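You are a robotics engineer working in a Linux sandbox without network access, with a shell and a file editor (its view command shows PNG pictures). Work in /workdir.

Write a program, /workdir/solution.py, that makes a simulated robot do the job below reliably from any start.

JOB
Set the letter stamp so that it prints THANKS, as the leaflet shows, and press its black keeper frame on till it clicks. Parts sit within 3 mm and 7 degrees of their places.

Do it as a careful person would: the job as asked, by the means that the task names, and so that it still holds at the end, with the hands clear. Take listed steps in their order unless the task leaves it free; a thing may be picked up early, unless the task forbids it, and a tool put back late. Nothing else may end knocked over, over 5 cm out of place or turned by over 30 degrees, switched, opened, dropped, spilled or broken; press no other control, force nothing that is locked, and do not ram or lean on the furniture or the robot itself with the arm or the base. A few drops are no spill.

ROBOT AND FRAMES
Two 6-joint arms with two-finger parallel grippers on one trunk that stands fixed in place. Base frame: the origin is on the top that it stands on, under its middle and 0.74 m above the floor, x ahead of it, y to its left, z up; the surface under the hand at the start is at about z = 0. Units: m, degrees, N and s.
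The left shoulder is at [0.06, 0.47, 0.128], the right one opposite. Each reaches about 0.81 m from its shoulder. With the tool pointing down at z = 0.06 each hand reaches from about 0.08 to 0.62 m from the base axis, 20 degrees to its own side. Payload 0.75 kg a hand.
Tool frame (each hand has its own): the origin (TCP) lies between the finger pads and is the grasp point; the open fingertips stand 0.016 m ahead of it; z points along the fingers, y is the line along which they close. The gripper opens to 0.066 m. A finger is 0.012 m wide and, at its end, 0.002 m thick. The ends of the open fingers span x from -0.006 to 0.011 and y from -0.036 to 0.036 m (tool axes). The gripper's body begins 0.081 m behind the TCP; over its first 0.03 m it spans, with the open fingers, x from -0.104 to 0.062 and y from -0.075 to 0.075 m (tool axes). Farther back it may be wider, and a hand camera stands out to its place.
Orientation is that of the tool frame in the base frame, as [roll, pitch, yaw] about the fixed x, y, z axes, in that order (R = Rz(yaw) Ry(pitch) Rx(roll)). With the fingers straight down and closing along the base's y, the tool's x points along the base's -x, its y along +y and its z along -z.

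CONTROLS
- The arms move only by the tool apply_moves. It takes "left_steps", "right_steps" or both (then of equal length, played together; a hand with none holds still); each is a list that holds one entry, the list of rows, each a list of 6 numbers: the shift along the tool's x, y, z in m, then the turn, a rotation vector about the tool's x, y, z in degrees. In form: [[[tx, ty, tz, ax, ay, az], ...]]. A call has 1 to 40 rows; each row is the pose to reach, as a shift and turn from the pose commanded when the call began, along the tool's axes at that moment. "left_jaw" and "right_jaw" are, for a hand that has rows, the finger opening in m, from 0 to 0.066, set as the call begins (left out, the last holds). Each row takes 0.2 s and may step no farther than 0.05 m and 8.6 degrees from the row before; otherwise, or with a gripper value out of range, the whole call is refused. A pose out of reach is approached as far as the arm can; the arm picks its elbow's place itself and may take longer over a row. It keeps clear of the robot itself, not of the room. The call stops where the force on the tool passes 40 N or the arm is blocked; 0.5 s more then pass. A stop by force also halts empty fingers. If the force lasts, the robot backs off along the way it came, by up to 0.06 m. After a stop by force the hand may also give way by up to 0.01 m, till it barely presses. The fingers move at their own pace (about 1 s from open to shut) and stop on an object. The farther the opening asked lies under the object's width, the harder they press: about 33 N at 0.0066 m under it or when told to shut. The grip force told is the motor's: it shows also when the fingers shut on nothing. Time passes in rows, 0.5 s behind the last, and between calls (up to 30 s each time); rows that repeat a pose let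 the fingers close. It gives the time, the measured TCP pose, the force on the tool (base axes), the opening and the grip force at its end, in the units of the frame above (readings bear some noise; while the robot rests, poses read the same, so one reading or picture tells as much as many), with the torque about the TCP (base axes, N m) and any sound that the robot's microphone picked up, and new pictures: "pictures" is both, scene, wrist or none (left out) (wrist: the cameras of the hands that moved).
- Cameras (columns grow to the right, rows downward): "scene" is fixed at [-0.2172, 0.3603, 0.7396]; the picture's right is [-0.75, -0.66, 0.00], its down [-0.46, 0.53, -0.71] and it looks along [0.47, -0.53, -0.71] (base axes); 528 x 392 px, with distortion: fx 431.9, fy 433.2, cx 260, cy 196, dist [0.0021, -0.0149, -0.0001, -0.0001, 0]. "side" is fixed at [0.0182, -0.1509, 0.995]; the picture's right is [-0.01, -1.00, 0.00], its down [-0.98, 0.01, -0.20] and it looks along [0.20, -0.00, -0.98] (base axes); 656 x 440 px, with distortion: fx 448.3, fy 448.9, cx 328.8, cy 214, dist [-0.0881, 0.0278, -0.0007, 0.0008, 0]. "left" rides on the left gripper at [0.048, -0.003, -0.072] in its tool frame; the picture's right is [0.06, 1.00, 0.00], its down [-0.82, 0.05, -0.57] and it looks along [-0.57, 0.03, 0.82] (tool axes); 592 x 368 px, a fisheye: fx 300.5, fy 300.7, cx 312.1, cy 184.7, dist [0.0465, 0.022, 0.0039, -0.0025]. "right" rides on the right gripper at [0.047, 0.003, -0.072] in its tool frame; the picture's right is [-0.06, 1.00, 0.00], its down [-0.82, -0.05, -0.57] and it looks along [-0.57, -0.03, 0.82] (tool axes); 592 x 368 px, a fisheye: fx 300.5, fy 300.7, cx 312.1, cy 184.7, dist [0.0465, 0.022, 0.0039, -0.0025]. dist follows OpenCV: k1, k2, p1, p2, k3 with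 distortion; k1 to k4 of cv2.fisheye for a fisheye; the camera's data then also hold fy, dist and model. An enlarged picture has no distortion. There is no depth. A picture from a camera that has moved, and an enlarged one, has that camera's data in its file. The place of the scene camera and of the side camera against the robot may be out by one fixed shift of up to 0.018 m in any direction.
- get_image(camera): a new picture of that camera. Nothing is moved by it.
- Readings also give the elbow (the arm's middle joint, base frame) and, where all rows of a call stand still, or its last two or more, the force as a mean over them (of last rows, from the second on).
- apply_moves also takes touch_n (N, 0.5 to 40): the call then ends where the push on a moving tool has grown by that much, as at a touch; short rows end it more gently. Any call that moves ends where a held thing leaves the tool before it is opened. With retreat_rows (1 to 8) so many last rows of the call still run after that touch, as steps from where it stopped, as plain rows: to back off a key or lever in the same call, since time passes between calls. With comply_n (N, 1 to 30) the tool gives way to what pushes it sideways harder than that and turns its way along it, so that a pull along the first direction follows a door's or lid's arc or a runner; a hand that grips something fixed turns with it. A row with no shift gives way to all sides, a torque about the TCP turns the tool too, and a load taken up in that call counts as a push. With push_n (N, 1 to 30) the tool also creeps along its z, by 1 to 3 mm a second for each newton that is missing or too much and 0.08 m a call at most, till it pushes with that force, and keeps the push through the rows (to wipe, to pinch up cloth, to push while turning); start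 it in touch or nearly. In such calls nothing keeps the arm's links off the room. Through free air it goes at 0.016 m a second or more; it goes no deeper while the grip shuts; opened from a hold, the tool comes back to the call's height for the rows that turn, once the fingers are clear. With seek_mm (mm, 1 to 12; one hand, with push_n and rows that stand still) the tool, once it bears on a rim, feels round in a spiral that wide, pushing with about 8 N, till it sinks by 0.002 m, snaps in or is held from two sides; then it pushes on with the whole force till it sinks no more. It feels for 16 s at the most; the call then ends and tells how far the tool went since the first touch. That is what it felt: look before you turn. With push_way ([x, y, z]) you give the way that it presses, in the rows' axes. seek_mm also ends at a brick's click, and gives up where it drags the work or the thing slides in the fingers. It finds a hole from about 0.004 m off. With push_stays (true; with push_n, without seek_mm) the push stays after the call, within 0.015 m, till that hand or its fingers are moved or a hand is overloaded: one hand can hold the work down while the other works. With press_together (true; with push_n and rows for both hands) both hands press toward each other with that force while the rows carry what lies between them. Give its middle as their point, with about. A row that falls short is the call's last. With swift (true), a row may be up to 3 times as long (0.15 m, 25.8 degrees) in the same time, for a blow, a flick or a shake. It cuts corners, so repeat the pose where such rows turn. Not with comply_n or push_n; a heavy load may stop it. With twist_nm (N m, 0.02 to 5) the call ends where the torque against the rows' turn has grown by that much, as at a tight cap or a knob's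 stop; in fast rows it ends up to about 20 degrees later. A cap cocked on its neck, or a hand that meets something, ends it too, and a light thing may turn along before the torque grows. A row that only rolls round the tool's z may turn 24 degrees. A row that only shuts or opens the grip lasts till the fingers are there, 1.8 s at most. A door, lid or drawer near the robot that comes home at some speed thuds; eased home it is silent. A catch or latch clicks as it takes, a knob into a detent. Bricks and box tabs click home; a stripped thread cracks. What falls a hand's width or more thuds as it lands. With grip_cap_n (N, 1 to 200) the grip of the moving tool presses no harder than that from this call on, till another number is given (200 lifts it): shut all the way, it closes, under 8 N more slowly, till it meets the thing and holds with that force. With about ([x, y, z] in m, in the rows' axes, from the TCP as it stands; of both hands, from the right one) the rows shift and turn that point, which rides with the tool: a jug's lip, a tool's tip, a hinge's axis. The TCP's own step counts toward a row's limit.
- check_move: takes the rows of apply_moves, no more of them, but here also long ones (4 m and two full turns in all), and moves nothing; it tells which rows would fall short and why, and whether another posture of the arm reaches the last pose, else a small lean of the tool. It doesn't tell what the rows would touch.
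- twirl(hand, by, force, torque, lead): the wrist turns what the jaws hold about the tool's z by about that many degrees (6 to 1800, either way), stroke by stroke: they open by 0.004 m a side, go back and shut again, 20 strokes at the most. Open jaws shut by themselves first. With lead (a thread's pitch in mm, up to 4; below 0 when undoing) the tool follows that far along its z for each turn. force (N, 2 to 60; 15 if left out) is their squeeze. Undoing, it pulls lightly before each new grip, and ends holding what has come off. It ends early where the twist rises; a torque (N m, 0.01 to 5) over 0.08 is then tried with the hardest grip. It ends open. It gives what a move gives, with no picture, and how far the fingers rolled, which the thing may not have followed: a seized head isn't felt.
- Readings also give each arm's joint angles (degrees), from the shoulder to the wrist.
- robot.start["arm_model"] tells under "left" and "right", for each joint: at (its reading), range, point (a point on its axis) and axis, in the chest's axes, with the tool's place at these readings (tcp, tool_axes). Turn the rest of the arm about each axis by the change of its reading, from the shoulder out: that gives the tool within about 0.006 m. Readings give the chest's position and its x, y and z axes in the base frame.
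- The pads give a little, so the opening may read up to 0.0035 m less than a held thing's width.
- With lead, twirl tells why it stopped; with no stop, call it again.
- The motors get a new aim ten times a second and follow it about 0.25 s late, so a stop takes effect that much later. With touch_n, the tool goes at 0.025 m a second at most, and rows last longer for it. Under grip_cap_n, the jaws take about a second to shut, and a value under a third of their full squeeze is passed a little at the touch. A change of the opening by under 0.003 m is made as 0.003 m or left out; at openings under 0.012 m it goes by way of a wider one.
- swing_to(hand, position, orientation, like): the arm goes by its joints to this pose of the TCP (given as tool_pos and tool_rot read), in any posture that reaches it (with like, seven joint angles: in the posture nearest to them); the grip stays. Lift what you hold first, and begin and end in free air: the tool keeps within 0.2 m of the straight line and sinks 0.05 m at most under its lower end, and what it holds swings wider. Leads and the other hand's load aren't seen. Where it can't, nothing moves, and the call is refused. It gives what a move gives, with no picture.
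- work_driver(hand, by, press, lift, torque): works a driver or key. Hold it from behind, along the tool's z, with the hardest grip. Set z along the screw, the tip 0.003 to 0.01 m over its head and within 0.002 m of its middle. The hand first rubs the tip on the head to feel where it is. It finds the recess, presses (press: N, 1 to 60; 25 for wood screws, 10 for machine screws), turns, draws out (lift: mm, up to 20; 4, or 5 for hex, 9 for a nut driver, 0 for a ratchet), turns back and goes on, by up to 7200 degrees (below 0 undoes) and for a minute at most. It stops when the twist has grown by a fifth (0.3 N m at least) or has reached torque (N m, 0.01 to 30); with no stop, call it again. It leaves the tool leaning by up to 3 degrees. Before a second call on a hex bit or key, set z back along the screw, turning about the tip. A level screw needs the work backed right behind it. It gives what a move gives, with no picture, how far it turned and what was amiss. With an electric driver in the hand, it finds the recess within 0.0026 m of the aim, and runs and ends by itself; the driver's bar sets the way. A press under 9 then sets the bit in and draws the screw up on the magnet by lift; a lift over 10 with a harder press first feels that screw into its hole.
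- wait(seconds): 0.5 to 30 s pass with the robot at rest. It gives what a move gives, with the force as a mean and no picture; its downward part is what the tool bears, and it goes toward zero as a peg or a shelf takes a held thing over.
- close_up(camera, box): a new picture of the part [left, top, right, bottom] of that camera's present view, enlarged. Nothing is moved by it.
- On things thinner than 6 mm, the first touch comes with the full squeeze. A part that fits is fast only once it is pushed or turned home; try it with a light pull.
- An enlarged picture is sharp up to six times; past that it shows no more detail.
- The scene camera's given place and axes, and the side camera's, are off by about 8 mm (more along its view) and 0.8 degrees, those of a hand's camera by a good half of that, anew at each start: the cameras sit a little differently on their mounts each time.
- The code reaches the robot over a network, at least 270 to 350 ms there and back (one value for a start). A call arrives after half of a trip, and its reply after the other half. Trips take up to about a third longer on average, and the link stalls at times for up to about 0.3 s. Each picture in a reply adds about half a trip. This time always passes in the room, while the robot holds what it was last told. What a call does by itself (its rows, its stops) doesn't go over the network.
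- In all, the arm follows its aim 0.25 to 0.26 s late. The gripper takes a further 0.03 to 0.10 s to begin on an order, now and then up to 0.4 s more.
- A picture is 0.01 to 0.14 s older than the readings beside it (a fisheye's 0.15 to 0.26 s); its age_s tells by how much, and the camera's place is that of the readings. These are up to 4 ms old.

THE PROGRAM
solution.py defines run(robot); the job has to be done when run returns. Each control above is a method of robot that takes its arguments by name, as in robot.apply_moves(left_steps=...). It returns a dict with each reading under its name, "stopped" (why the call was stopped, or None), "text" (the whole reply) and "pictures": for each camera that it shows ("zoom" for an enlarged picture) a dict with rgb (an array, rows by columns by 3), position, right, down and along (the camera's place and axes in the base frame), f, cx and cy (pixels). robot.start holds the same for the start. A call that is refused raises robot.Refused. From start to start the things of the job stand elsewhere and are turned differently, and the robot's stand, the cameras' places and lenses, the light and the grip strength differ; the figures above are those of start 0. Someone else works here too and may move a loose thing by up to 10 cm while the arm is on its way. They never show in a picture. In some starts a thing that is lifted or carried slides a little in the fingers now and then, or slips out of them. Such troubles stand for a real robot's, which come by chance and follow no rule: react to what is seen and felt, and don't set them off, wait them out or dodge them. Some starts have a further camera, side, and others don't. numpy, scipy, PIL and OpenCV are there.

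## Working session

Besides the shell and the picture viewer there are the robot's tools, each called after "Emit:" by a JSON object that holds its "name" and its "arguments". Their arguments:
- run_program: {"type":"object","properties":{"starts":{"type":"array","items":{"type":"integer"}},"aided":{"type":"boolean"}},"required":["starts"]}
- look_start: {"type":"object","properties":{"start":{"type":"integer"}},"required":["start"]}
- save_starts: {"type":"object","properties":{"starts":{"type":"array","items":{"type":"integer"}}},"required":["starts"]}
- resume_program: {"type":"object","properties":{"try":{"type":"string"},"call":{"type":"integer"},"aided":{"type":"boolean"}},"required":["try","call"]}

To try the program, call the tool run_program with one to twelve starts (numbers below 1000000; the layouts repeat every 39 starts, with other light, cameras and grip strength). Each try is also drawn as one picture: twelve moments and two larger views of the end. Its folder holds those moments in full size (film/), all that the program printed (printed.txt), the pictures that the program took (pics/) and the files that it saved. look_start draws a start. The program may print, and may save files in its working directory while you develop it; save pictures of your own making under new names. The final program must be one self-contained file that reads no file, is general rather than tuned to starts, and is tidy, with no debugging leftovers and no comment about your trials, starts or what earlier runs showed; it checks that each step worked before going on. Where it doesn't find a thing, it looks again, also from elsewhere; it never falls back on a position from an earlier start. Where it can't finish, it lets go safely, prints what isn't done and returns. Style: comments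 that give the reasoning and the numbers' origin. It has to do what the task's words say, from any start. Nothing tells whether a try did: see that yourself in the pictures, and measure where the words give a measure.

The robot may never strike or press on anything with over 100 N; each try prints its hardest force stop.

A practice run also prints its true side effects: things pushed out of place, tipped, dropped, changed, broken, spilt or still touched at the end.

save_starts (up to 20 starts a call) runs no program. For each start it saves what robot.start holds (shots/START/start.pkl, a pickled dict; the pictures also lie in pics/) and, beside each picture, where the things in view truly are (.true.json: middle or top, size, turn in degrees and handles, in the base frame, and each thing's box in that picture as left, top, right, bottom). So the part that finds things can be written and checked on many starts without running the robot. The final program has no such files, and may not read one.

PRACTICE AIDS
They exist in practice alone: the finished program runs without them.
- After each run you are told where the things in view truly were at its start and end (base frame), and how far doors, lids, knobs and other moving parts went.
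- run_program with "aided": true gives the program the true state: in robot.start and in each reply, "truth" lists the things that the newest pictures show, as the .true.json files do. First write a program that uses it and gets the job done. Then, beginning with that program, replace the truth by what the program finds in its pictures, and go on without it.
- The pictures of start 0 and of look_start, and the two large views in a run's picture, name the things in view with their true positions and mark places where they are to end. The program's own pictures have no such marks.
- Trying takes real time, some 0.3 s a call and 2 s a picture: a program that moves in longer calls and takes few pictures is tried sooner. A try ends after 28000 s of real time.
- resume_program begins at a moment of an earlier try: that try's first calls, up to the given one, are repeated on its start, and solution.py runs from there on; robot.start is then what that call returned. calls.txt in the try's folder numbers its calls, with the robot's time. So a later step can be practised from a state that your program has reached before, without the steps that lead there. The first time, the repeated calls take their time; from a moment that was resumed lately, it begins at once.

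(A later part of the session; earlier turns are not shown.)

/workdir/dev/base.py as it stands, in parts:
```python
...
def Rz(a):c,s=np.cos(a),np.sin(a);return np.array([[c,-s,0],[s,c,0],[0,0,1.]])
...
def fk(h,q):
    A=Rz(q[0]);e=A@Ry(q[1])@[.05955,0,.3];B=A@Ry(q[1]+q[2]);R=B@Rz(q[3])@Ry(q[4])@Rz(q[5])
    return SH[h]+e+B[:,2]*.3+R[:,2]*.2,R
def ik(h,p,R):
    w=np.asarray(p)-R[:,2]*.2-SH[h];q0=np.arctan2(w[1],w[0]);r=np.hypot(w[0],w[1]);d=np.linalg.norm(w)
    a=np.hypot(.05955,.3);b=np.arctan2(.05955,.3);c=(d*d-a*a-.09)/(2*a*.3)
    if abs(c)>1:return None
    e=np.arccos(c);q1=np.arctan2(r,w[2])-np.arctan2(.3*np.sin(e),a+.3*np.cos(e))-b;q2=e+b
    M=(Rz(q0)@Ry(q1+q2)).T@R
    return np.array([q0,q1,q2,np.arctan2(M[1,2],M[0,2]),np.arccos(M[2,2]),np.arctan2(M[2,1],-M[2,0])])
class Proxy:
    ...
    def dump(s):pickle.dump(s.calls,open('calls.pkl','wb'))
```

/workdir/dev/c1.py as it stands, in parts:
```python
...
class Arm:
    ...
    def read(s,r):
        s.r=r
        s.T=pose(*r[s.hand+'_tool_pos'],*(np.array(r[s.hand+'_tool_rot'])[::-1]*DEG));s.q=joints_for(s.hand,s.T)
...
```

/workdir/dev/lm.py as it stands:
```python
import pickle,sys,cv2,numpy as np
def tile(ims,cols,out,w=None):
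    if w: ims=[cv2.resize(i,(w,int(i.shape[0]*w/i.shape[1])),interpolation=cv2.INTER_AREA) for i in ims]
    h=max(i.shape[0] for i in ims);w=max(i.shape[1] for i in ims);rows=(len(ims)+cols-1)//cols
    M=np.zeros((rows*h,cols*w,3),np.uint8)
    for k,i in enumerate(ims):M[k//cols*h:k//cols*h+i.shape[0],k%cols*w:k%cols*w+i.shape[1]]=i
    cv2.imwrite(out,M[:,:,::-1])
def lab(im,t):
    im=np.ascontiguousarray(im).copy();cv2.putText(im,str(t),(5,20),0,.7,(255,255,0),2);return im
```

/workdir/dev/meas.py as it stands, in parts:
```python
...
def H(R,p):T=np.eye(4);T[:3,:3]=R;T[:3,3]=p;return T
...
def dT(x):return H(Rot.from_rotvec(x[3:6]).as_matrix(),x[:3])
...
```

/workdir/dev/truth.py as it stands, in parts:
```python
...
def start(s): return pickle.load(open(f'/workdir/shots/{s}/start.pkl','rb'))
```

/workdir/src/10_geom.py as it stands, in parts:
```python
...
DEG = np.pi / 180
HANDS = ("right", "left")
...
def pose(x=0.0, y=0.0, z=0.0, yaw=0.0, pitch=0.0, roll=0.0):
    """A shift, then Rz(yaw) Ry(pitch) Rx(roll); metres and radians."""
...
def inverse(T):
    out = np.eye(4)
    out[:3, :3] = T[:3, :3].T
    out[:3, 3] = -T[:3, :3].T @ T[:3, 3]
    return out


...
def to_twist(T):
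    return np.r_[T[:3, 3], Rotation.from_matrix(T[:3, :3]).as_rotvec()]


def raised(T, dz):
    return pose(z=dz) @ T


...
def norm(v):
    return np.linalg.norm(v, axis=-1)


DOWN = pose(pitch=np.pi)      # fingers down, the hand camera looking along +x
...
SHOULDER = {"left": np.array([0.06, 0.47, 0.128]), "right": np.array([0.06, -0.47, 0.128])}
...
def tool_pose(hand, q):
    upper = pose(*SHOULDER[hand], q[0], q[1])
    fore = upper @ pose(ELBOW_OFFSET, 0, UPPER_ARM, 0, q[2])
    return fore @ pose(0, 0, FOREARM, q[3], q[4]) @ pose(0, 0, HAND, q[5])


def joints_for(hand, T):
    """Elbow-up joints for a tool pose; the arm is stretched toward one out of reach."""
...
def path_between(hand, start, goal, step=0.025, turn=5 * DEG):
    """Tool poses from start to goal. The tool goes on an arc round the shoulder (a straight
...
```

```bash
cd /workdir; cat > dev/an6.py <<'E'
import pickle,numpy as np,sys
exec(open('src/10_geom.py').read())
np.set_printoptions(linewidth=200,precision=2,suppress=True,sign=' ')
R=np.degrees
for run in ('009_start14','009_start9'):
  D=pickle.load(open(f'runs/{run}/D.pkl','rb'))
  for hand in HANDS:
    E=[d for d in D if d[0]==hand]
    J=np.array([d[6] for d in E]);Q=R(np.array([d[3] for d in E]))
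    J=J[:,[0,1,3,4,5,6]]
    sg=np.sign([np.polyfit(Q[:,i],J[:,i],1)[0] for i in range(6)]);off=np.median(J*sg-Q,0)
    print(run,hand,sg,off,'sd',np.std(J*sg-Q,0))
    Jq=(J*sg-np.round(off/90)*90)*DEG
    pe=np.array([tool_pose(hand,q)[:3,3]-d[8][:3,3] for q,d in zip(Jq,E)])*1e3
    re=np.array([to_twist(inverse(tool_pose(hand,q))@d[8])[3:] for q,d in zip(Jq,E)])/DEG
    print('  fk-read',pe.mean(0),pe.std(0),re.mean(0),re.std(0))
    C=R(np.array([d[4] for d in E]));dC=np.diff(C,axis=0);dJ=np.diff(R(Jq),axis=0);dQ=np.diff(Q,axis=0)
    for i in range(6):
        k=abs(dC[:,i])<.01;print('  joint',i,'still n',k.sum(),'dJ sd %.3f dQ sd %.3f'%(dJ[k,i].std(),dQ[k,i].std()) if k.sum() else '')
E
python dev/an6.py
```

```text
009_start14 right [ 1.  1.  1.  1.  1.  1.] [-0.01  0.06 -0.01  0.03 -0.   -0.06] sd [ 0.04  0.04  0.06  0.05  0.06  0.05]
  fk-read [-0.05  0.01 -0.32] [ 0.26  0.21  0.28] [-0.   -0.06  0.04] [ 0.05  0.05  0.05]
  joint 0 still n 35 dJ sd 0.070 dQ sd 0.048
  joint 1 still n 16 dJ sd 0.130 dQ sd 0.137
  joint 2 still n 9 dJ sd 0.125 dQ sd 0.168
  joint 3 still n 106 dJ sd 0.092 dQ sd 0.097
  joint 4 still n 8 dJ sd 0.148 dQ sd 0.202
  joint 5 still n 36 dJ sd 0.145 dQ sd 0.139
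009_start14 left [-1.  1.  1. -1.  1. -1.] [ 0.    0.03  0.03 -0.05 -0.07  0.09] sd [ 0.03  0.04  0.04  0.05  0.05  0.05]
  fk-read [-0.12 -0.08 -0.3 ] [ 0.19  0.21  0.19] [ 0.   -0.05 -0.06] [ 0.05  0.04  0.05]
  joint 0 still n 12 dJ sd 0.072 dQ sd 0.087
  joint 1 still n 4 dJ sd 0.087 dQ sd 0.083
  joint 2 still n 1 dJ sd 0.000 dQ sd 0.000
  joint 3 still n 34 dJ sd 0.110 dQ sd 0.101
  joint 4 still n 4 dJ sd 0.112 dQ sd 0.105
  joint 5 still n 13 dJ sd 0.165 dQ sd 0.159
009_start9 right [ 1.  1.  1.  1.  1.  1.] [-0.    0.04  0.01  0.02 -0.01 -0.06] sd [ 0.04  0.04  0.05  0.04  0.05  0.05]
  fk-read [-0.04  0.   -0.32] [ 0.24  0.22  0.26] [-0.   -0.04  0.05] [ 0.04  0.05  0.05]
  joint 0 still n 42 dJ sd 0.070 dQ sd 0.074
  joint 1 still n 14 dJ sd 0.086 dQ sd 0.110
  joint 2 still n 7 dJ sd 0.239 dQ sd 0.252
  joint 3 still n 115 dJ sd 0.080 dQ sd 0.089
  joint 4 still n 2 dJ sd 0.050 dQ sd 0.022
  joint 5 still n 41 dJ sd 0.145 dQ sd 0.145
009_start9 left [-1.  1.  1. -1.  1. -1.] [ 0.03  0.01  0.02 -0.06 -0.06  0.1 ] sd [ 0.04  0.04  0.05  0.04  0.05  0.06]
  fk-read [-0.01 -0.08 -0.22] [ 0.23  0.23  0.19] [-0.01 -0.06 -0.03] [ 0.05  0.04  0.04]
  joint 0 still n 12 dJ sd 0.146 dQ sd 0.130
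  joint 1 still n 3 dJ sd 0.047 dQ sd 0.057
  joint 2 still n 3 dJ sd 0.141 dQ sd 0.178
  joint 3 still n 35 dJ sd 0.121 dQ sd 0.102
  joint 4 still n 2 dJ sd 0.050 dQ sd 0.128
  joint 5 still n 12 dJ sd 0.206 dQ sd 0.184
```

```bash
cd /workdir; cat > dev/an6.py <<'E'
import pickle,numpy as np,sys
exec(open('src/10_geom.py').read())
import matplotlib;matplotlib.use('Agg');import matplotlib.pyplot as plt
R=np.degrees
fig,ax=plt.subplots(2,6,figsize=(18,7))
for k,run in enumerate(('009_start14','009_start9')):
  D=pickle.load(open(f'runs/{run}/D.pkl','rb'))
  E=[d for d in D if d[0]=='right']
  Q=R(np.array([d[3] for d in E]));C=R(np.array([d[4] for d in E]))
  for i in range(6):
    x=C[1:,i]-Q[:-1,i];y=np.diff(Q[:,i]);still=abs(np.diff(C[:,i]))<.01
    ax[k,i].scatter(np.clip(y,-1.5,1.5),(C-Q)[1:,i],c=np.where(still,'r','b'),s=8);ax[k,i].grid();ax[k,i].set_title(f'j{i}: cmd-read vs moved')
plt.tight_layout();plt.savefig('dev/m1.png',dpi=70)
E
python dev/an6.py
```

```text
Traceback (most recent call last):
  File "/workdir/dev/an6.py", line 3, in <module>
    import matplotlib;matplotlib.use('Agg');import matplotlib.pyplot as plt
    ^^^^^^^^^^^^^^^^^
ModuleNotFoundError: No module named 'matplotlib'
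```

View /workdir/dev/m1.png

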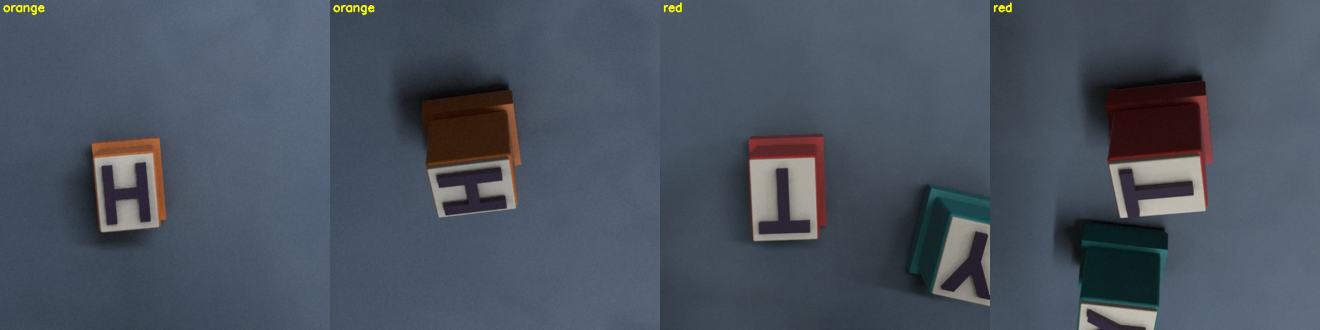

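```bash
cd /workdir; cat > dev/plot.py <<'E'
import numpy as np,cv2
def scat(x,y,c=None,title='',size=(240,240),xl=None,yl=None):
    x=np.asarray(x,float);y=np.asarray(y,float);W,H=size;im=np.full((H,W,3),255,np.uint8)
    xl=xl or (x.min()-1e-9,x.max()+1e-9);yl=yl or (y.min()-1e-9,y.max()+1e-9)
    f=lambda a,b:(int(10+(a-xl[0])/(xl[1]-xl[0])*(W-20)),int(H-10-(b-yl[0])/(yl[1]-yl[0])*(H-36)))
    cv2.line(im,f(0,yl[0]),f(0,yl[1]),(200,200,200));cv2.line(im,f(xl[0],0),f(xl[1],0),(200,200,200))
    for i in range(len(x)):cv2.circle(im,f(x[i],y[i]),2,(200,0,0) if c is None else c[i],-1)
    cv2.putText(im,title,(2,10),0,.35,(0,0,0));cv2.putText(im,'x %.2f..%.2f y %.2f..%.2f'%(*xl,*yl),(2,22),0,.35,(0,0,0));cv2.rectangle(im,(0,0),(W-1,H-1),(0,0,0))
    return im
E
cat > dev/an6.py <<'E'
import pickle,numpy as np,sys
sys.path.insert(0,'dev');from plot import *
exec(open('src/10_geom.py').read())
R=np.degrees;rows=[]
for k,run in enumerate(('009_start14','009_start9')):
  D=pickle.load(open(f'runs/{run}/D.pkl','rb'))
  E=[d for d in D if d[0]=='right']
  Q=R(np.array([d[3] for d in E]));C=R(np.array([d[4] for d in E]));r=[]
  for i in range(6):
    y=np.diff(Q[:,i]);still=abs(np.diff(C[:,i]))<.01
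    r.append(scat(np.clip(y,-1.,1.),(C-Q)[1:,i],[(0,0,255) if s else (255,0,0) for s in still],f'j{i}: cmd-read vs moved'))
  rows.append(np.hstack(r))
cv2.imwrite('dev/m1.png',np.vstack(rows))
E
python dev/an6.py
```

```text
(no output)
```

View /workdir/dev/m1.png

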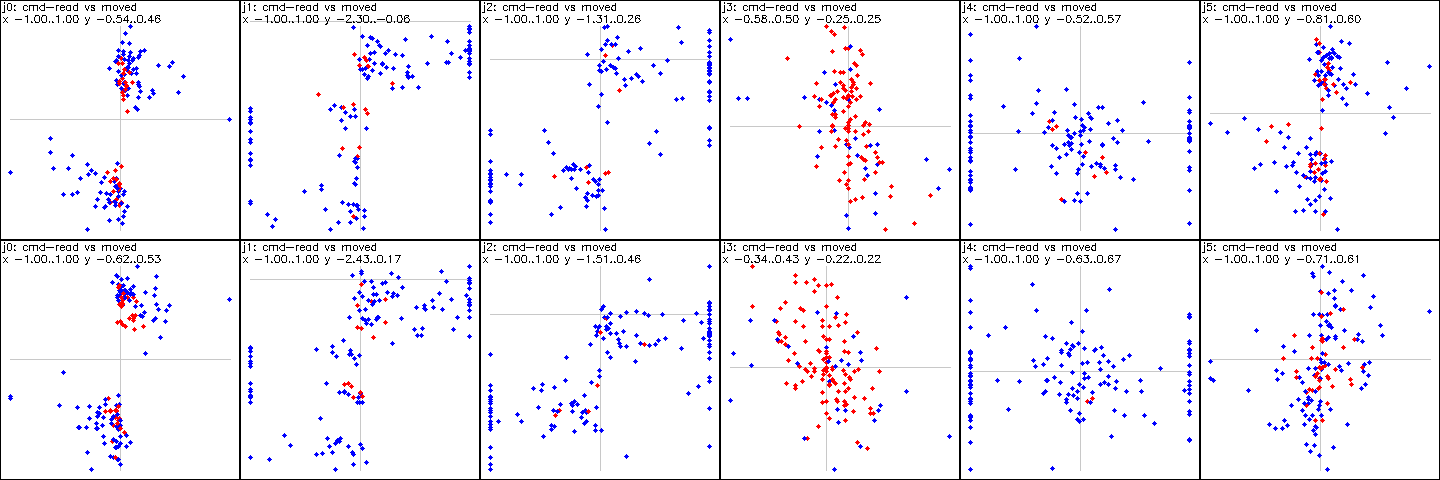

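```bash
cd /workdir; cat > dev/c2.py <<'E'
np.set_printoptions(linewidth=200,precision=2,suppress=True,sign=' ')
class Arm:
    def __init__(s,robot,hand):
        s.robot,s.hand=robot,hand
        s.read(robot.start);s.aim=s.T.copy()
    def read(s,r):
        s.r=r
        s.T=pose(*r[s.hand+'_tool_pos'],*(np.array(r[s.hand+'_tool_rot'])[::-1]*DEG));s.q=joints_for(s.hand,s.T)
    def swing(s,T):
        r=s.robot.swing_to(hand=s.hand,position=T[:3,3].tolist(),orientation=Rotation.from_matrix(T[:3,:3]).as_euler('xyz',degrees=True).tolist())
        s.read(r);s.aim=T.copy()
    def send(s,aims,**kw):
        rows=[(to_twist(inverse(s.aim)@a)*[1,1,1,1/DEG,1/DEG,1/DEG]).tolist() for a in aims]
        r=s.robot.apply_moves(**{s.hand+'_steps':[rows]},**kw);s.aim=aims[-1];s.read(r)
def run(robot):
    A=Arm(robot,'right');B=Arm(robot,'left');B.swing(pose(.3,.3,.25)@DOWN)
    A.swing(pose(.25,-.2,.15)@DOWN)
    for c in ([.25,-.2],[.22,0.]):
        C=pose(*c,.08,.5)@DOWN
        A.send(path_between('right',A.aim,raised(C,.03)))
        for n,hold in ((1,0),(3,1),(10,1),(3,8)):
            P=[];Q=[]
            for k in range(6):
                A.send([raised(C,.03)]*2)
                A.send([raised(C,.03*(1-(i+1)/n)) for i in range(n)]+[C]*hold)
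                P.append((A.T-C)[:3,3]*1e3);Q.append((A.q-joints_for('right',C))/DEG)
            print(c,n,hold,'pos',np.mean(P,0),np.std(P,0),'q',np.mean(Q,0),np.std(Q,0))
        P=[];Q=[]
        for k in range(6):
            A.send([C]);P.append((A.T-C)[:3,3]*1e3);Q.append((A.q-joints_for('right',C))/DEG)
        print('still',np.mean(P,0),np.std(P,0),'q',np.mean(Q,0),np.std(Q,0))
        for j in (0,4):
            q=joints_for('right',C);out=[];P=[]
            for k in list(range(1,13))+list(range(11,-8,-1)):
                d=np.zeros(6);d[j]=k*.08*DEG;A.send([tool_pose('right',q+d)]);out.append((A.q-q)[j]/DEG);P.append((A.q-q)/DEG)
            print('joint',j,np.array(out),np.std(P,0))
E
cat src/10_geom.py dev/c2.py > solution.py
```

```text
(no output)
```

Emit:
{"name": "run_program", "arguments": {"starts": [14]}}

```text
start 14: the program ran to its end; ended at 309 s after 236 calls; force stops 0; side effects: none; picture: runs/010_start14/film.png
truly, at the start (base frame, m): maple stamp mount middle [0.155, -0.236, 0.016], turned -136.0 degrees; red letter block middle [0.415, -0.08, 0.015], turned -90.0 degrees; orange letter block middle [0.418, -0.261, 0.015], turned 39.0 degrees; yellow letter block middle [0.089, 0.069, 0.015], turned -170.0 degrees; green letter block middle [0.162, -0.058, 0.015], turned 75.0 degrees; blue letter block middle [0.308, -0.035, 0.015], turned -124.0 degrees; purple letter block middle [0.249, -0.05, 0.015], turned -152.0 degrees; black keeper frame middle [0.362, -0.06, 0.015], turned -89.0 degrees; treats chalkboard middle [0.375, 0.37, 0.072], turned -90.0 degrees; terrazzo sign foot middle [0.28, 0.54, 0.016], turned -90.0 degrees; leaflet middle [0.594, 0.63, 0.133], turned -90.0 degrees; white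 ball finial middle [0.245, 0.38, 0.011], turned -90.0 degrees; teal letter block middle [0.303, -0.2, 0.015], turned -90.0 degrees; grooved post middle [0.317, 0.725, 0.08], turned 0.0 degrees; white ball finial middle [0.245, 0.322, 0.011], turned -90.0 degrees; grooved post middle [0.253, 0.725, 0.08], turned 0.0 degrees
truly, at the end (base frame, m): maple stamp mount middle [0.155, -0.236, 0.016], turned -136.0 degrees; red letter block middle [0.415, -0.08, 0.015], turned -90.0 degrees; orange letter block middle [0.418, -0.261, 0.015], turned 39.0 degrees; yellow letter block middle [0.089, 0.069, 0.015], turned -170.0 degrees; green letter block middle [0.162, -0.058, 0.015], turned 75.0 degrees; blue letter block middle [0.308, -0.035, 0.015], turned -124.0 degrees; purple letter block middle [0.249, -0.05, 0.015], turned -152.0 degrees; black keeper frame middle [0.362, -0.06, 0.015], turned -89.0 degrees; pink letter block middle [0.303, 0.14, 0.015], turned -90.0 degrees; treats chalkboard middle [0.375, 0.37, 0.072], turned -90.0 degrees; teal letter block middle [0.303, -0.2, 0.015], turned -90.0 degrees; white ball finial middle [0.245, 0.322, 0.011], turned -90.0 degrees; white ball finial middle [0.245, 0.38, 0.011], turned -90.0 degrees; terrazzo sign foot middle [0.28, 0.54, 0.016], turned -90.0 degrees; leaflet middle [0.554, -0.122, 0.133], turned -90.0 degrees
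[0.25, -0.2] 1 0 pos [-0.58 -1.2  -0.72] [ 0.16  0.18  0.36] q [ 0.02  0.    0.15 -0.1   0.11  0.46] [ 0.01  0.03  0.08  0.    0.08  0.07]
[0.25, -0.2] 3 1 pos [-0.5  -0.65 -1.28] [ 0.15  0.21  0.23] q [ 0.08  0.1   0.16 -0.15 -0.06  0.42] [ 0.02  0.07  0.05  0.02  0.06  0.01]
[0.25, -0.2] 10 1 pos [-0.65 -0.75 -1.22] [ 0.19  0.29  0.13] q [ 0.1   0.05  0.2  -0.15 -0.07  0.36] [ 0.01  0.06  0.08  0.    0.03  0.04]
[0.25, -0.2] 3 8 pos [-0.68 -0.7  -1.77] [ 0.13  0.27  0.22] q [ 0.09  0.16  0.19 -0.11 -0.09  0.29] [ 0.02  0.07  0.07  0.02  0.05  0.02]
still [-0.93 -1.   -2.53] [ 0.11  0.23  0.2 ] q [ 0.12  0.22  0.28 -0.16 -0.15  0.35] [ 0.02  0.02  0.04  0.04  0.02  0.04]
joint 0 [ 0.1   0.1   0.12  0.18  0.22  0.26  0.29  0.53  0.5   0.53  0.68  0.68  0.69  0.69  0.7   0.71  0.71  0.76  0.54  0.53  0.45  0.42  0.33  0.32  0.29  0.26  0.06  0.03  0.05 -0.15 -0.16] [ 0.27  0.07  0.04  0.14  0.13  0.21]
joint 4 [ 0.08  0.08  0.05  0.05  0.47  0.57  0.57  0.57  0.45  0.67  0.66  0.88  0.87  0.84  0.84  0.84  0.86  0.86  0.46  0.46  0.46  0.47  0.49 -0.1  -0.16 -0.16 -0.16 -0.16 -0.16 -0.16 -0.55] [ 0.06  0.04  0.05  0.08  0.41  0.11]
[0.22, 0.0] 1 0 pos [ 1.28 -1.32 -3.55] [ 0.09  0.6   0.4 ] q [-0.23  0.51 -0.18  0.11  0.35 -0.32] [ 0.03  0.11  0.26  0.    0.19  0.03]
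[0.22, 0.0] 3 1 pos [ 0.78 -1.3  -5.45] [ 0.23  0.57  0.77] q [-0.18  0.67 -0.07  0.11  0.21 -0.26] [ 0.01  0.05  0.18  0.01  0.08  0.01]
[0.22, 0.0] 10 1 pos [ 0.4  -1.33 -4.62] [ 0.14  0.35  0.53] q [-0.14  0.53  0.01  0.11  0.17 -0.22] [ 0.02  0.05  0.17  0.    0.13  0.02]
[0.22, 0.0] 3 8 pos [ 0.   -1.2  -5.43] [ 0.08  0.38  0.39] q [-0.08  0.61  0.03  0.1   0.13 -0.16] [ 0.02  0.06  0.14  0.03  0.09  0.02]
still [-0.25 -1.5  -6.37] [ 0.15  0.26  0.36] q [-0.06  0.71  0.04  0.08  0.19 -0.13] [ 0.02  0.04  0.07  0.03  0.03  0.03]
joint 0 [-0.09 -0.06 -0.05 -0.05 -0.    0.06  0.13  0.25  0.35  0.46  0.5   0.55  0.55  0.57  0.57  0.61  0.61  0.61  0.6   0.61  0.59  0.5   0.43  0.24  0.25  0.17  0.09  0.   -0.09 -0.17 -0.23] [ 0.28  0.06  0.14  0.04  0.18  0.04]
joint 4 [ 0.22  0.22  0.23  0.47  0.48  0.47  0.46  0.74  0.74  0.73  0.71  0.94  0.93  0.95  0.94  1.12  1.15  0.95  0.96  0.98  0.21  0.18  0.18  0.17  0.28  0.29  0.29  0.22  0.24 -0.67 -0.47] [ 0.04  0.04  0.06  0.08  0.43  0.02]
```

```bash
cd /workdir; cat > dev/t.py <<'E'
import pickle,numpy as np,cv2
L=pickle.load(open('runs/008_start13/log.pkl','rb'))
print([(i,l['tag'],l['w']) for i,l in enumerate(L) if 'jaw' in str(l['tag'])], L[0]['hand'])
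J=[l for l in L if 'jaw' in str(l['tag'])]
ims=[(255*(l['pic']['rgb']/255.)**.6).astype(np.uint8) for l in J if l['pic']['rgb'].shape[0]==368]
cv2.imwrite('dev/m1.png',np.vstack([np.hstack(ims[:2]),np.hstack(ims[2:4])])[...,::-1])
E
python dev/t.py
```

```text
[(48, 'jaw0.066', 0.0661), (49, 'jaw0.05', 0.05), (50, 'jaw0.034', 0.0339), (51, 'jaw0.019', 0.0189), (52, 'jaw0.0', 0.0)] right
```

View /workdir/dev/m1.png

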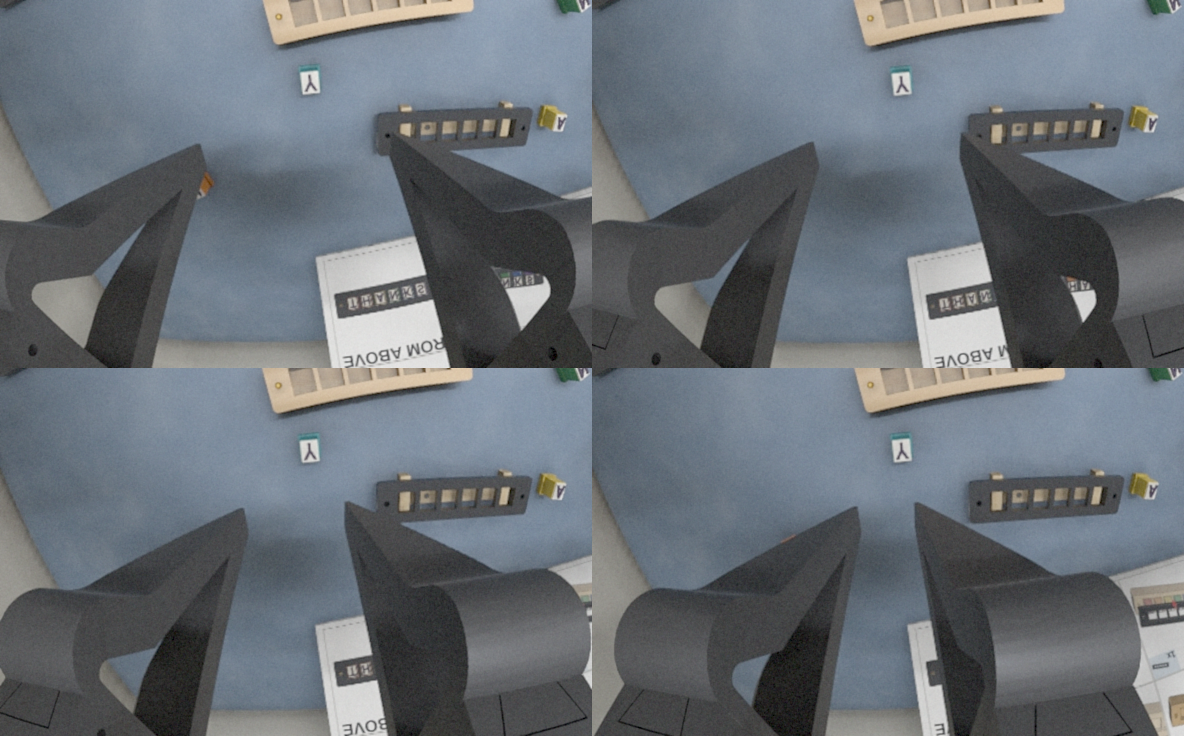

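```bash
cd /workdir; cat > dev/t.py <<'E'
import pickle,numpy as np,cv2
exec(open('src/10_geom.py').read())
np.set_printoptions(linewidth=200,precision=2,suppress=True,sign=' ')
L=pickle.load(open('runs/008_start13/log.pkl','rb'))
for l in L[:2]:print({k:v for k,v in l['pic'].items() if k!='rgb'})
for l in L[:48:3]:
    p=l['pic'];T=np.eye(4);T[:3,:3]=l['R'];T[:3,3]=l['p'];C=np.eye(4);C[:3,:3]=np.array([p['right'],p['down'],p['along']]).T;C[:3,3]=p['position']
    X=inverse(T)@C;print(l['tag'],p['rgb'].shape[0],X[:3,3]*1e3,X[:3,2]*100,X[:3,0]*100,joints_for('right',T)/DEG)
E
python dev/t.py; cat dev/an5.py | head -50
```

```text
{'position': array([ 0.2 , -0.17,  0.23]), 'right': array([-0.44,  0.9 , -0.01]), 'down': array([ 0.74,  0.36,  0.57]), 'along': array([ 0.51,  0.24, -0.82]), 'f': 300.5, 'cx': 312.1, 'cy': 184.7, 'fy': 300.7, 'dist': array([ 0.05,  0.02,  0.  , -0.  ]), 'model': 'fisheye', 'age_s': 0.215}
{'position': array([ 0.2 , -0.17,  0.19]), 'right': array([-0.44,  0.9 , -0.01]), 'down': array([ 0.74,  0.36,  0.57]), 'along': array([ 0.51,  0.24, -0.82]), 'f': 300.5, 'cx': 312.1, 'cy': 184.7, 'fy': 300.7, 'dist': array([ 0.05,  0.02,  0.  , -0.  ]), 'model': 'fisheye', 'age_s': 0.221}
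x 368 [ 46.77   2.74 -70.6 ] [-57.36  -3.41  81.85] [-5.93 99.83  0.01] [61.09  3.87 99.37 -0.13 77.31 31.72]
big 368 [ 47.24   3.67 -71.68] [-57.42  -3.59  81.79] [-6.06 99.82  0.12] [ 53.21   5.28  97.7   24.69  81.79  78.7 ]
big 368 [ 46.76   2.19 -71.79] [-57.33  -3.53  81.86] [-6.06 99.82  0.06] [ 61.79  -3.44 119.62   0.03  64.32   2.58]
big 368 [ 47.06   1.93 -71.26] [-57.31  -3.37  81.88] [-6.08 99.82 -0.15] [ 66.84  10.87  89.65 -15.28  99.45 -38.07]
big 368 [ 48.4    2.54 -71.75] [-57.46  -3.44  81.77] [-6.04 99.82 -0.03] [  55.17   14.56   96.25   -0.19   69.6  -139.87]
smallz 592 [ 47.5    1.92 -71.66] [-57.26  -3.45  81.91] [-6.02 99.82  0.01] [ 61.55   8.39 108.96   0.01  63.15 -35.95]
small 368 [ 47.25   2.09 -71.67] [-57.37  -3.42  81.84] [-6.06 99.82 -0.07] [ 60.09   9.7  108.1   -0.05  63.42 -36.88]
small 368 [ 47.31   2.01 -71.64] [-57.38  -3.5   81.82] [-6.03 99.82  0.04] [ 62.37   8.96 109.75   0.03  63.   -34.63]
small 368 [ 46.85   1.85 -71.66] [-57.31  -3.44  81.87] [-5.97 99.82 -0.  ] [ 61.54   9.59 108.06   0.05  63.49 -35.48]
small 368 [ 47.17   2.18 -71.42] [-57.3   -3.54  81.88] [-6.13 99.81  0.02] [ 61.54   9.8  108.42   0.06  63.42 -35.58]
small 368 [ 47.13   1.78 -71.59] [-57.38  -3.39  81.82] [-5.99 99.81 -0.07] [ 60.68   7.97 110.41  -0.01  62.98 -36.31]
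small 368 [ 46.99   1.93 -71.93] [-57.3   -3.52  81.88] [-5.99 99.82  0.09] [ 61.01   8.77 108.01   0.09  65.5  -35.9 ]
small 368 [ 47.5    1.94 -71.88] [-57.32  -3.4   81.87] [-5.97 99.82 -0.04] [ 61.09   9.38 108.83   0.04  62.43 -35.83]
small 368 [ 47.21   2.22 -71.7 ] [-57.35  -3.47  81.85] [-6.05 99.81 -0.02] [ 61.1    9.85 108.92   0.06  63.36 -35.91]
small 368 [ 47.04   1.78 -71.49] [-57.4   -3.53  81.81] [-6.09 99.82  0.05] [ 61.12   9.77 108.82  -0.17  63.35 -38.89]
small 368 [ 47.44   1.79 -71.74] [-57.39  -3.43  81.82] [-5.97 99.82 -0.02] [ 61.18   9.7  108.77   0.09  63.32 -35.65]
from meas import *
np.set_printoptions(linewidth=200,suppress=True,precision=2)
for run in ('008_start13','008_start7'):
    O=pickle.load(open(f'/tmp/{run}.pkl','rb'));O=O[:12]+O[14:40:6]
    X=O[0][4];print('X',X[:3,3], np.std([o[4][:3,3] for o in O],0)*1e3)
    qs=[ik('right',o[1],o[2]) for o in O]
    def res(x,pr=True):
        r=[]
        for q,o in zip(qs,O):
            p,R=fk('right',q+x[:6]);C=H(Rz(x[14]),[x[12],x[13],0])@H(R,p)@X@dT(x[6:12])
            r+=[(C[:3,3]-o[3][:3,3])/3e-4,Rot.from_matrix(C[:3,:3]@o[3][:3,:3].T).as_rotvec()/.002]
        if pr:r+=[x[:6]/.05,x[6:9]/.004,x[9:12]/.01,x[12:14]/.0005,x[14:]/.008]
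        return np.concatenate(r)
    s=least_squares(res,np.zeros(15),x_scale='jac');x=s.x
    print(np.degrees(x[:6]),X[:3,:3]@x[6:9]*1e3,np.degrees(X[:3,:3]@x[9:12]),x[12:14]*1e3,np.degrees(x[14]))
    r=res(x,False).reshape(-1,6)*[.3,.3,.3,.115,.115,.115];print(r.std(0),abs(r).max(0))
    print('sd',np.sqrt(np.diag(np.linalg.inv(s.jac.T@s.jac)))*np.r_[[57.3]*6,[1e3]*3,[57.3]*3,1e3,1e3,57.3])
```

```bash
cd /workdir/dev; ls /tmp/*.pkl; cat > t.py <<'E'
from meas import *
np.set_printoptions(linewidth=200,suppress=True,precision=2)
for run in ('008_start13','008_start7'):
  A=pickle.load(open(f'/tmp/{run}.pkl','rb'))
  for name,O in (('big',A[:12]+A[14:40:6]),('small',A[13:40])):
   for use in ('tool','cam'):
    X=O[0][4]
    Ts=[H(o[2],o[1]) if use=='tool' else H(o[2],o[1])@o[4]@np.linalg.inv(X) for o in O]
    qs=[ik('right',T[:3,3],T[:3,:3]) for T in Ts]
    def res(x,pr=True):
        r=[]
        for q,o in zip(qs,O):
            p,R=fk('right',q+x[:6]);C=H(Rz(x[14]),[x[12],x[13],0])@H(R,p)@X@dT(x[6:12])
            r+=[(C[:3,3]-o[3][:3,3])/3e-4,Rot.from_matrix(C[:3,:3]@o[3][:3,:3].T).as_rotvec()/.002]
        if pr:r+=[x[:6]/.05,x[6:9]/.004,x[9:12]/.01,x[12:14]/.0005,x[14:]/.008]
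        return np.concatenate(r)
    s=least_squares(res,np.zeros(15),x_scale='jac');x=s.x
    r=res(x,False).reshape(-1,6)*[.3,.3,.3,.115,.115,.115];print(run,name,use,r.std(0),np.degrees(x[:6]),X[:3,:3]@x[6:9]*1e3)
E
python t.py
```

```text
/tmp/008_start13.pkl
/tmp/008_start7.pkl
/tmp/Ts.pkl
/tmp/blk.pkl
008_start13 big tool [1.47 0.88 0.52 0.17 0.45 0.09] [-1.46  0.27 -0.12  3.57  0.84  0.67] [ 4.6   5.74 -5.1 ]
008_start13 big cam [1.45 0.87 0.56 0.18 0.44 0.09] [-1.38  0.26 -0.14  3.59  0.82  0.63] [ 4.05  6.35 -4.87]
008_start13 small tool [0.26 0.14 0.2  0.05 0.12 0.04] [-1.97 -1.13  1.32  4.01  0.36  0.07] [-0.03  5.88 -3.32]
008_start13 small cam [0.23 0.12 0.14 0.03 0.12 0.02] [-1.76 -1.25  1.22  4.02  0.52  0.07] [ 0.33  4.11 -2.27]
008_start7 big tool [0.98 0.72 0.62 0.16 0.37 0.14] [ 0.01 -0.05  0.05  2.7  -2.43  2.04] [-0.24  0.3   0.44]
008_start7 big cam [1.02 0.73 0.66 0.17 0.37 0.13] [-0.04 -0.1   0.14  2.72 -2.45  1.96] [0.45 0.81 0.6 ]
008_start7 small tool [2.84 0.29 0.23 0.06 0.77 0.71] [-1.23 -2.75  3.57  3.29 -3.44  1.43] [-6.87  3.87  5.59]
008_start7 small cam [2.84 0.25 0.17 0.05 0.76 0.7 ] [-1.04 -2.86  3.66  3.5  -3.57  1.4 ] [-6.45  1.91  6.2 ]
```

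```bash
cd /workdir; cat > dev/rec.py <<'E'


# ---- development recorder (not part of the final program)
import pickle as _pickle, time as _time, traceback as _tb
class _Rec:
    def __init__(s,r):s._r=r;s.start=r.start;s.Refused=r.Refused;s.calls=[];s.t=0
    def __getattr__(s,n):
        def f(**kw):
            t=_time.process_time();r=getattr(s._r,n)(**kw);s.t+=_time.process_time()-t
            ex={k:v for k,v in r.items() if k not in('text','pictures','truth') and not k.startswith(('left_','right_','chest','clock','right joints allow','left joints allow')) and v is not None}
            if ex and n not in('close_up','get_image','check_move'):print('   #%d'%(len(s.calls)+1),n,str(ex)[:220])
            e=dict(r);e['pictures']={k:dict(p,rgb=cv2.imencode('.png',p['rgb'])[1]) for k,p in r.get('pictures',{}).items()}
            s.calls.append((n,kw,e));return r
        return f
_run=run
def run(robot):
    global REC
    REC=_Rec(robot)
    try:_run(REC)
    except Exception:print(_tb.format_exc()[-900:])
    finally:_pickle.dump(({k:v for k,v in robot.start.items() if k!='pictures'},REC.calls),open('calls.pkl','wb'))
E
cat > dev/d1.py <<'E'
class Arm:
    def __init__(s,robot,hand):
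        s.robot,s.hand=robot,hand
        s.read(robot.start);s.aim=s.T.copy()
        s.swing(raised(s.T,.02))
    def read(s,r):
        s.r=r
        s.T=pose(*r[s.hand+'_tool_pos'],*(np.array(r[s.hand+'_tool_rot'])[::-1]*DEG));s.q=joints_for(s.hand,s.T)
    def swing(s,T):
        r=s.robot.swing_to(hand=s.hand,position=T[:3,3].tolist(),orientation=Rotation.from_matrix(T[:3,:3]).as_euler('xyz',degrees=True).tolist())
        s.read(r);s.aim=T.copy()
    def go(s,T,**kw):
        aims=path_between(s.hand,s.aim,T);aims+=[aims[-1]]
        while aims:
            part,aims=aims[:40],aims[40:]
            rows=[(to_twist(inverse(s.aim)@a)*[1,1,1,1/DEG,1/DEG,1/DEG]).tolist() for a in part]
            r=s.robot.apply_moves(**{s.hand+'_steps':[rows]},**kw);s.aim=part[-1];s.read(r)
    def shot(s):return s.robot.get_image(camera=s.hand)
def run(robot):
    R=Arm(robot,'right');L=Arm(robot,'left');truth={}
    def note(r):
        for t in r.get('truth',[]):truth[t['name']]=t
    note(robot.start)
    for y,p in ((.34,15),(.22,15),(.10,5)):
        L.go(pose(.27,y,.25,-90*DEG,p*DEG)@DOWN);r=L.shot();note(r)
    print(list(r.keys()))
    L.go(pose(.27,.40,.25,-90*DEG)@DOWN)
    for y,p in ((-.38,15),(-.27,15),(-.16,15),(-.05,0)):
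        R.go(pose(.27,y,.25,90*DEG,p*DEG)@DOWN);note(R.shot())
    for c in ('yellow','green','purple','pink','teal','blue','red','orange'):
        t=truth.get(c+' letter block')
        if t is None or len(REC.calls)>27:continue
        p=np.array(t['centre']);d=p[:2]-SHOULDER['right'][:2]
        if not .3<norm(d)<.52 or p[0]>.38 or p[0]<.15:continue
        az=np.arctan2(d[1],d[0])
        R.go(pose(p[0],p[1],.2,az)@DOWN)
        R.go(pose(p[0],p[1],.10,az,20*DEG)@pose(.01)@DOWN);R.shot();robot.close_up(camera='right',box=[212,0,412,200])
        R.go(pose(p[0],p[1],.2,az)@DOWN)
E
cat src/10_geom.py dev/d1.py dev/rec.py > solution.py
cat > dev/t.py <<'E'
exec(open('src/10_geom.py').read())
np.set_printoptions(linewidth=200,precision=0,suppress=True,sign=' ')
for y,p in ((.34,15),(.22,15),(.10,5),(.4,0)):print(joints_for('left',pose(.27,y,.25,-90*DEG,p*DEG)@DOWN)/DEG)
for y,p in ((-.38,15),(-.27,15),(-.16,15),(-.05,0)):print(joints_for('right',pose(.27,y,.25,90*DEG,p*DEG)@DOWN)/DEG)
for z in (.05,.1,.15,.25):print(z,[ (r,(joints_for('right',pose(.06,-.47+r,z)@DOWN)/DEG)[[1,2,4]]) for r in (.15,.2,.25,.3,.5,.55)])
print((pose(0,0,0,0,15*DEG)@DOWN)[:3,2]*100)
E
python dev/t.py
```

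```text
[-41. -15. 103.  12. 102.  50.]
[-55.   2.  85.   9. 105.  36.]
[-62.  17.  63.   2. 104.  29.]
[-18. -26. 111.  -0.  95.  72.]
[ 34. -20. 107. -13. 101. -57.]
[ 50.  -6.  94. -10. 103. -41.]
[ 60.  12.  72.  -8. 109. -32.]
[ 63.  25.  51.   0. 104. -27.]
0.05 [(0.15, array([-30., 154.,  56.])), (0.2, array([-19., 146.,  53.])), (0.25, array([ -9., 137.,  52.])), (0.3, array([ -0., 127.,  54.])), (0.5, array([ 34.,  75.,  72.])), (0.55, array([ 45.,  54.,  81.]))]
0.1 [(0.15, array([-37., 147.,  70.])), (0.2, array([-25., 140.,  65.])), (0.25, array([-15., 131.,  64.])), (0.3, array([ -5., 122.,  64.])), (0.5, array([ 31.,  70.,  79.])), (0.55, array([ 44.,  47.,  89.]))]
0.15 [(0.15, array([-40., 139.,  81.])), (0.2, array([-29., 132.,  77.])), (0.25, array([-19., 124.,  74.])), (0.3, array([ -9., 115.,  74.])), (0.5, array([ 30.,  62.,  88.])), (0.55, array([  45.,   35.,  100.]))]
0.25 [(0.15, array([-40., 119., 100.])), (0.2, array([-30., 114.,  96.])), (0.25, array([-21., 107.,  94.])), (0.3, array([-11.,  98.,  93.])), (0.5, array([  35.,   33.,  112.])), (0.55, array([  48.,   11.,  120.]))]
[-26.   0. -97.]
```

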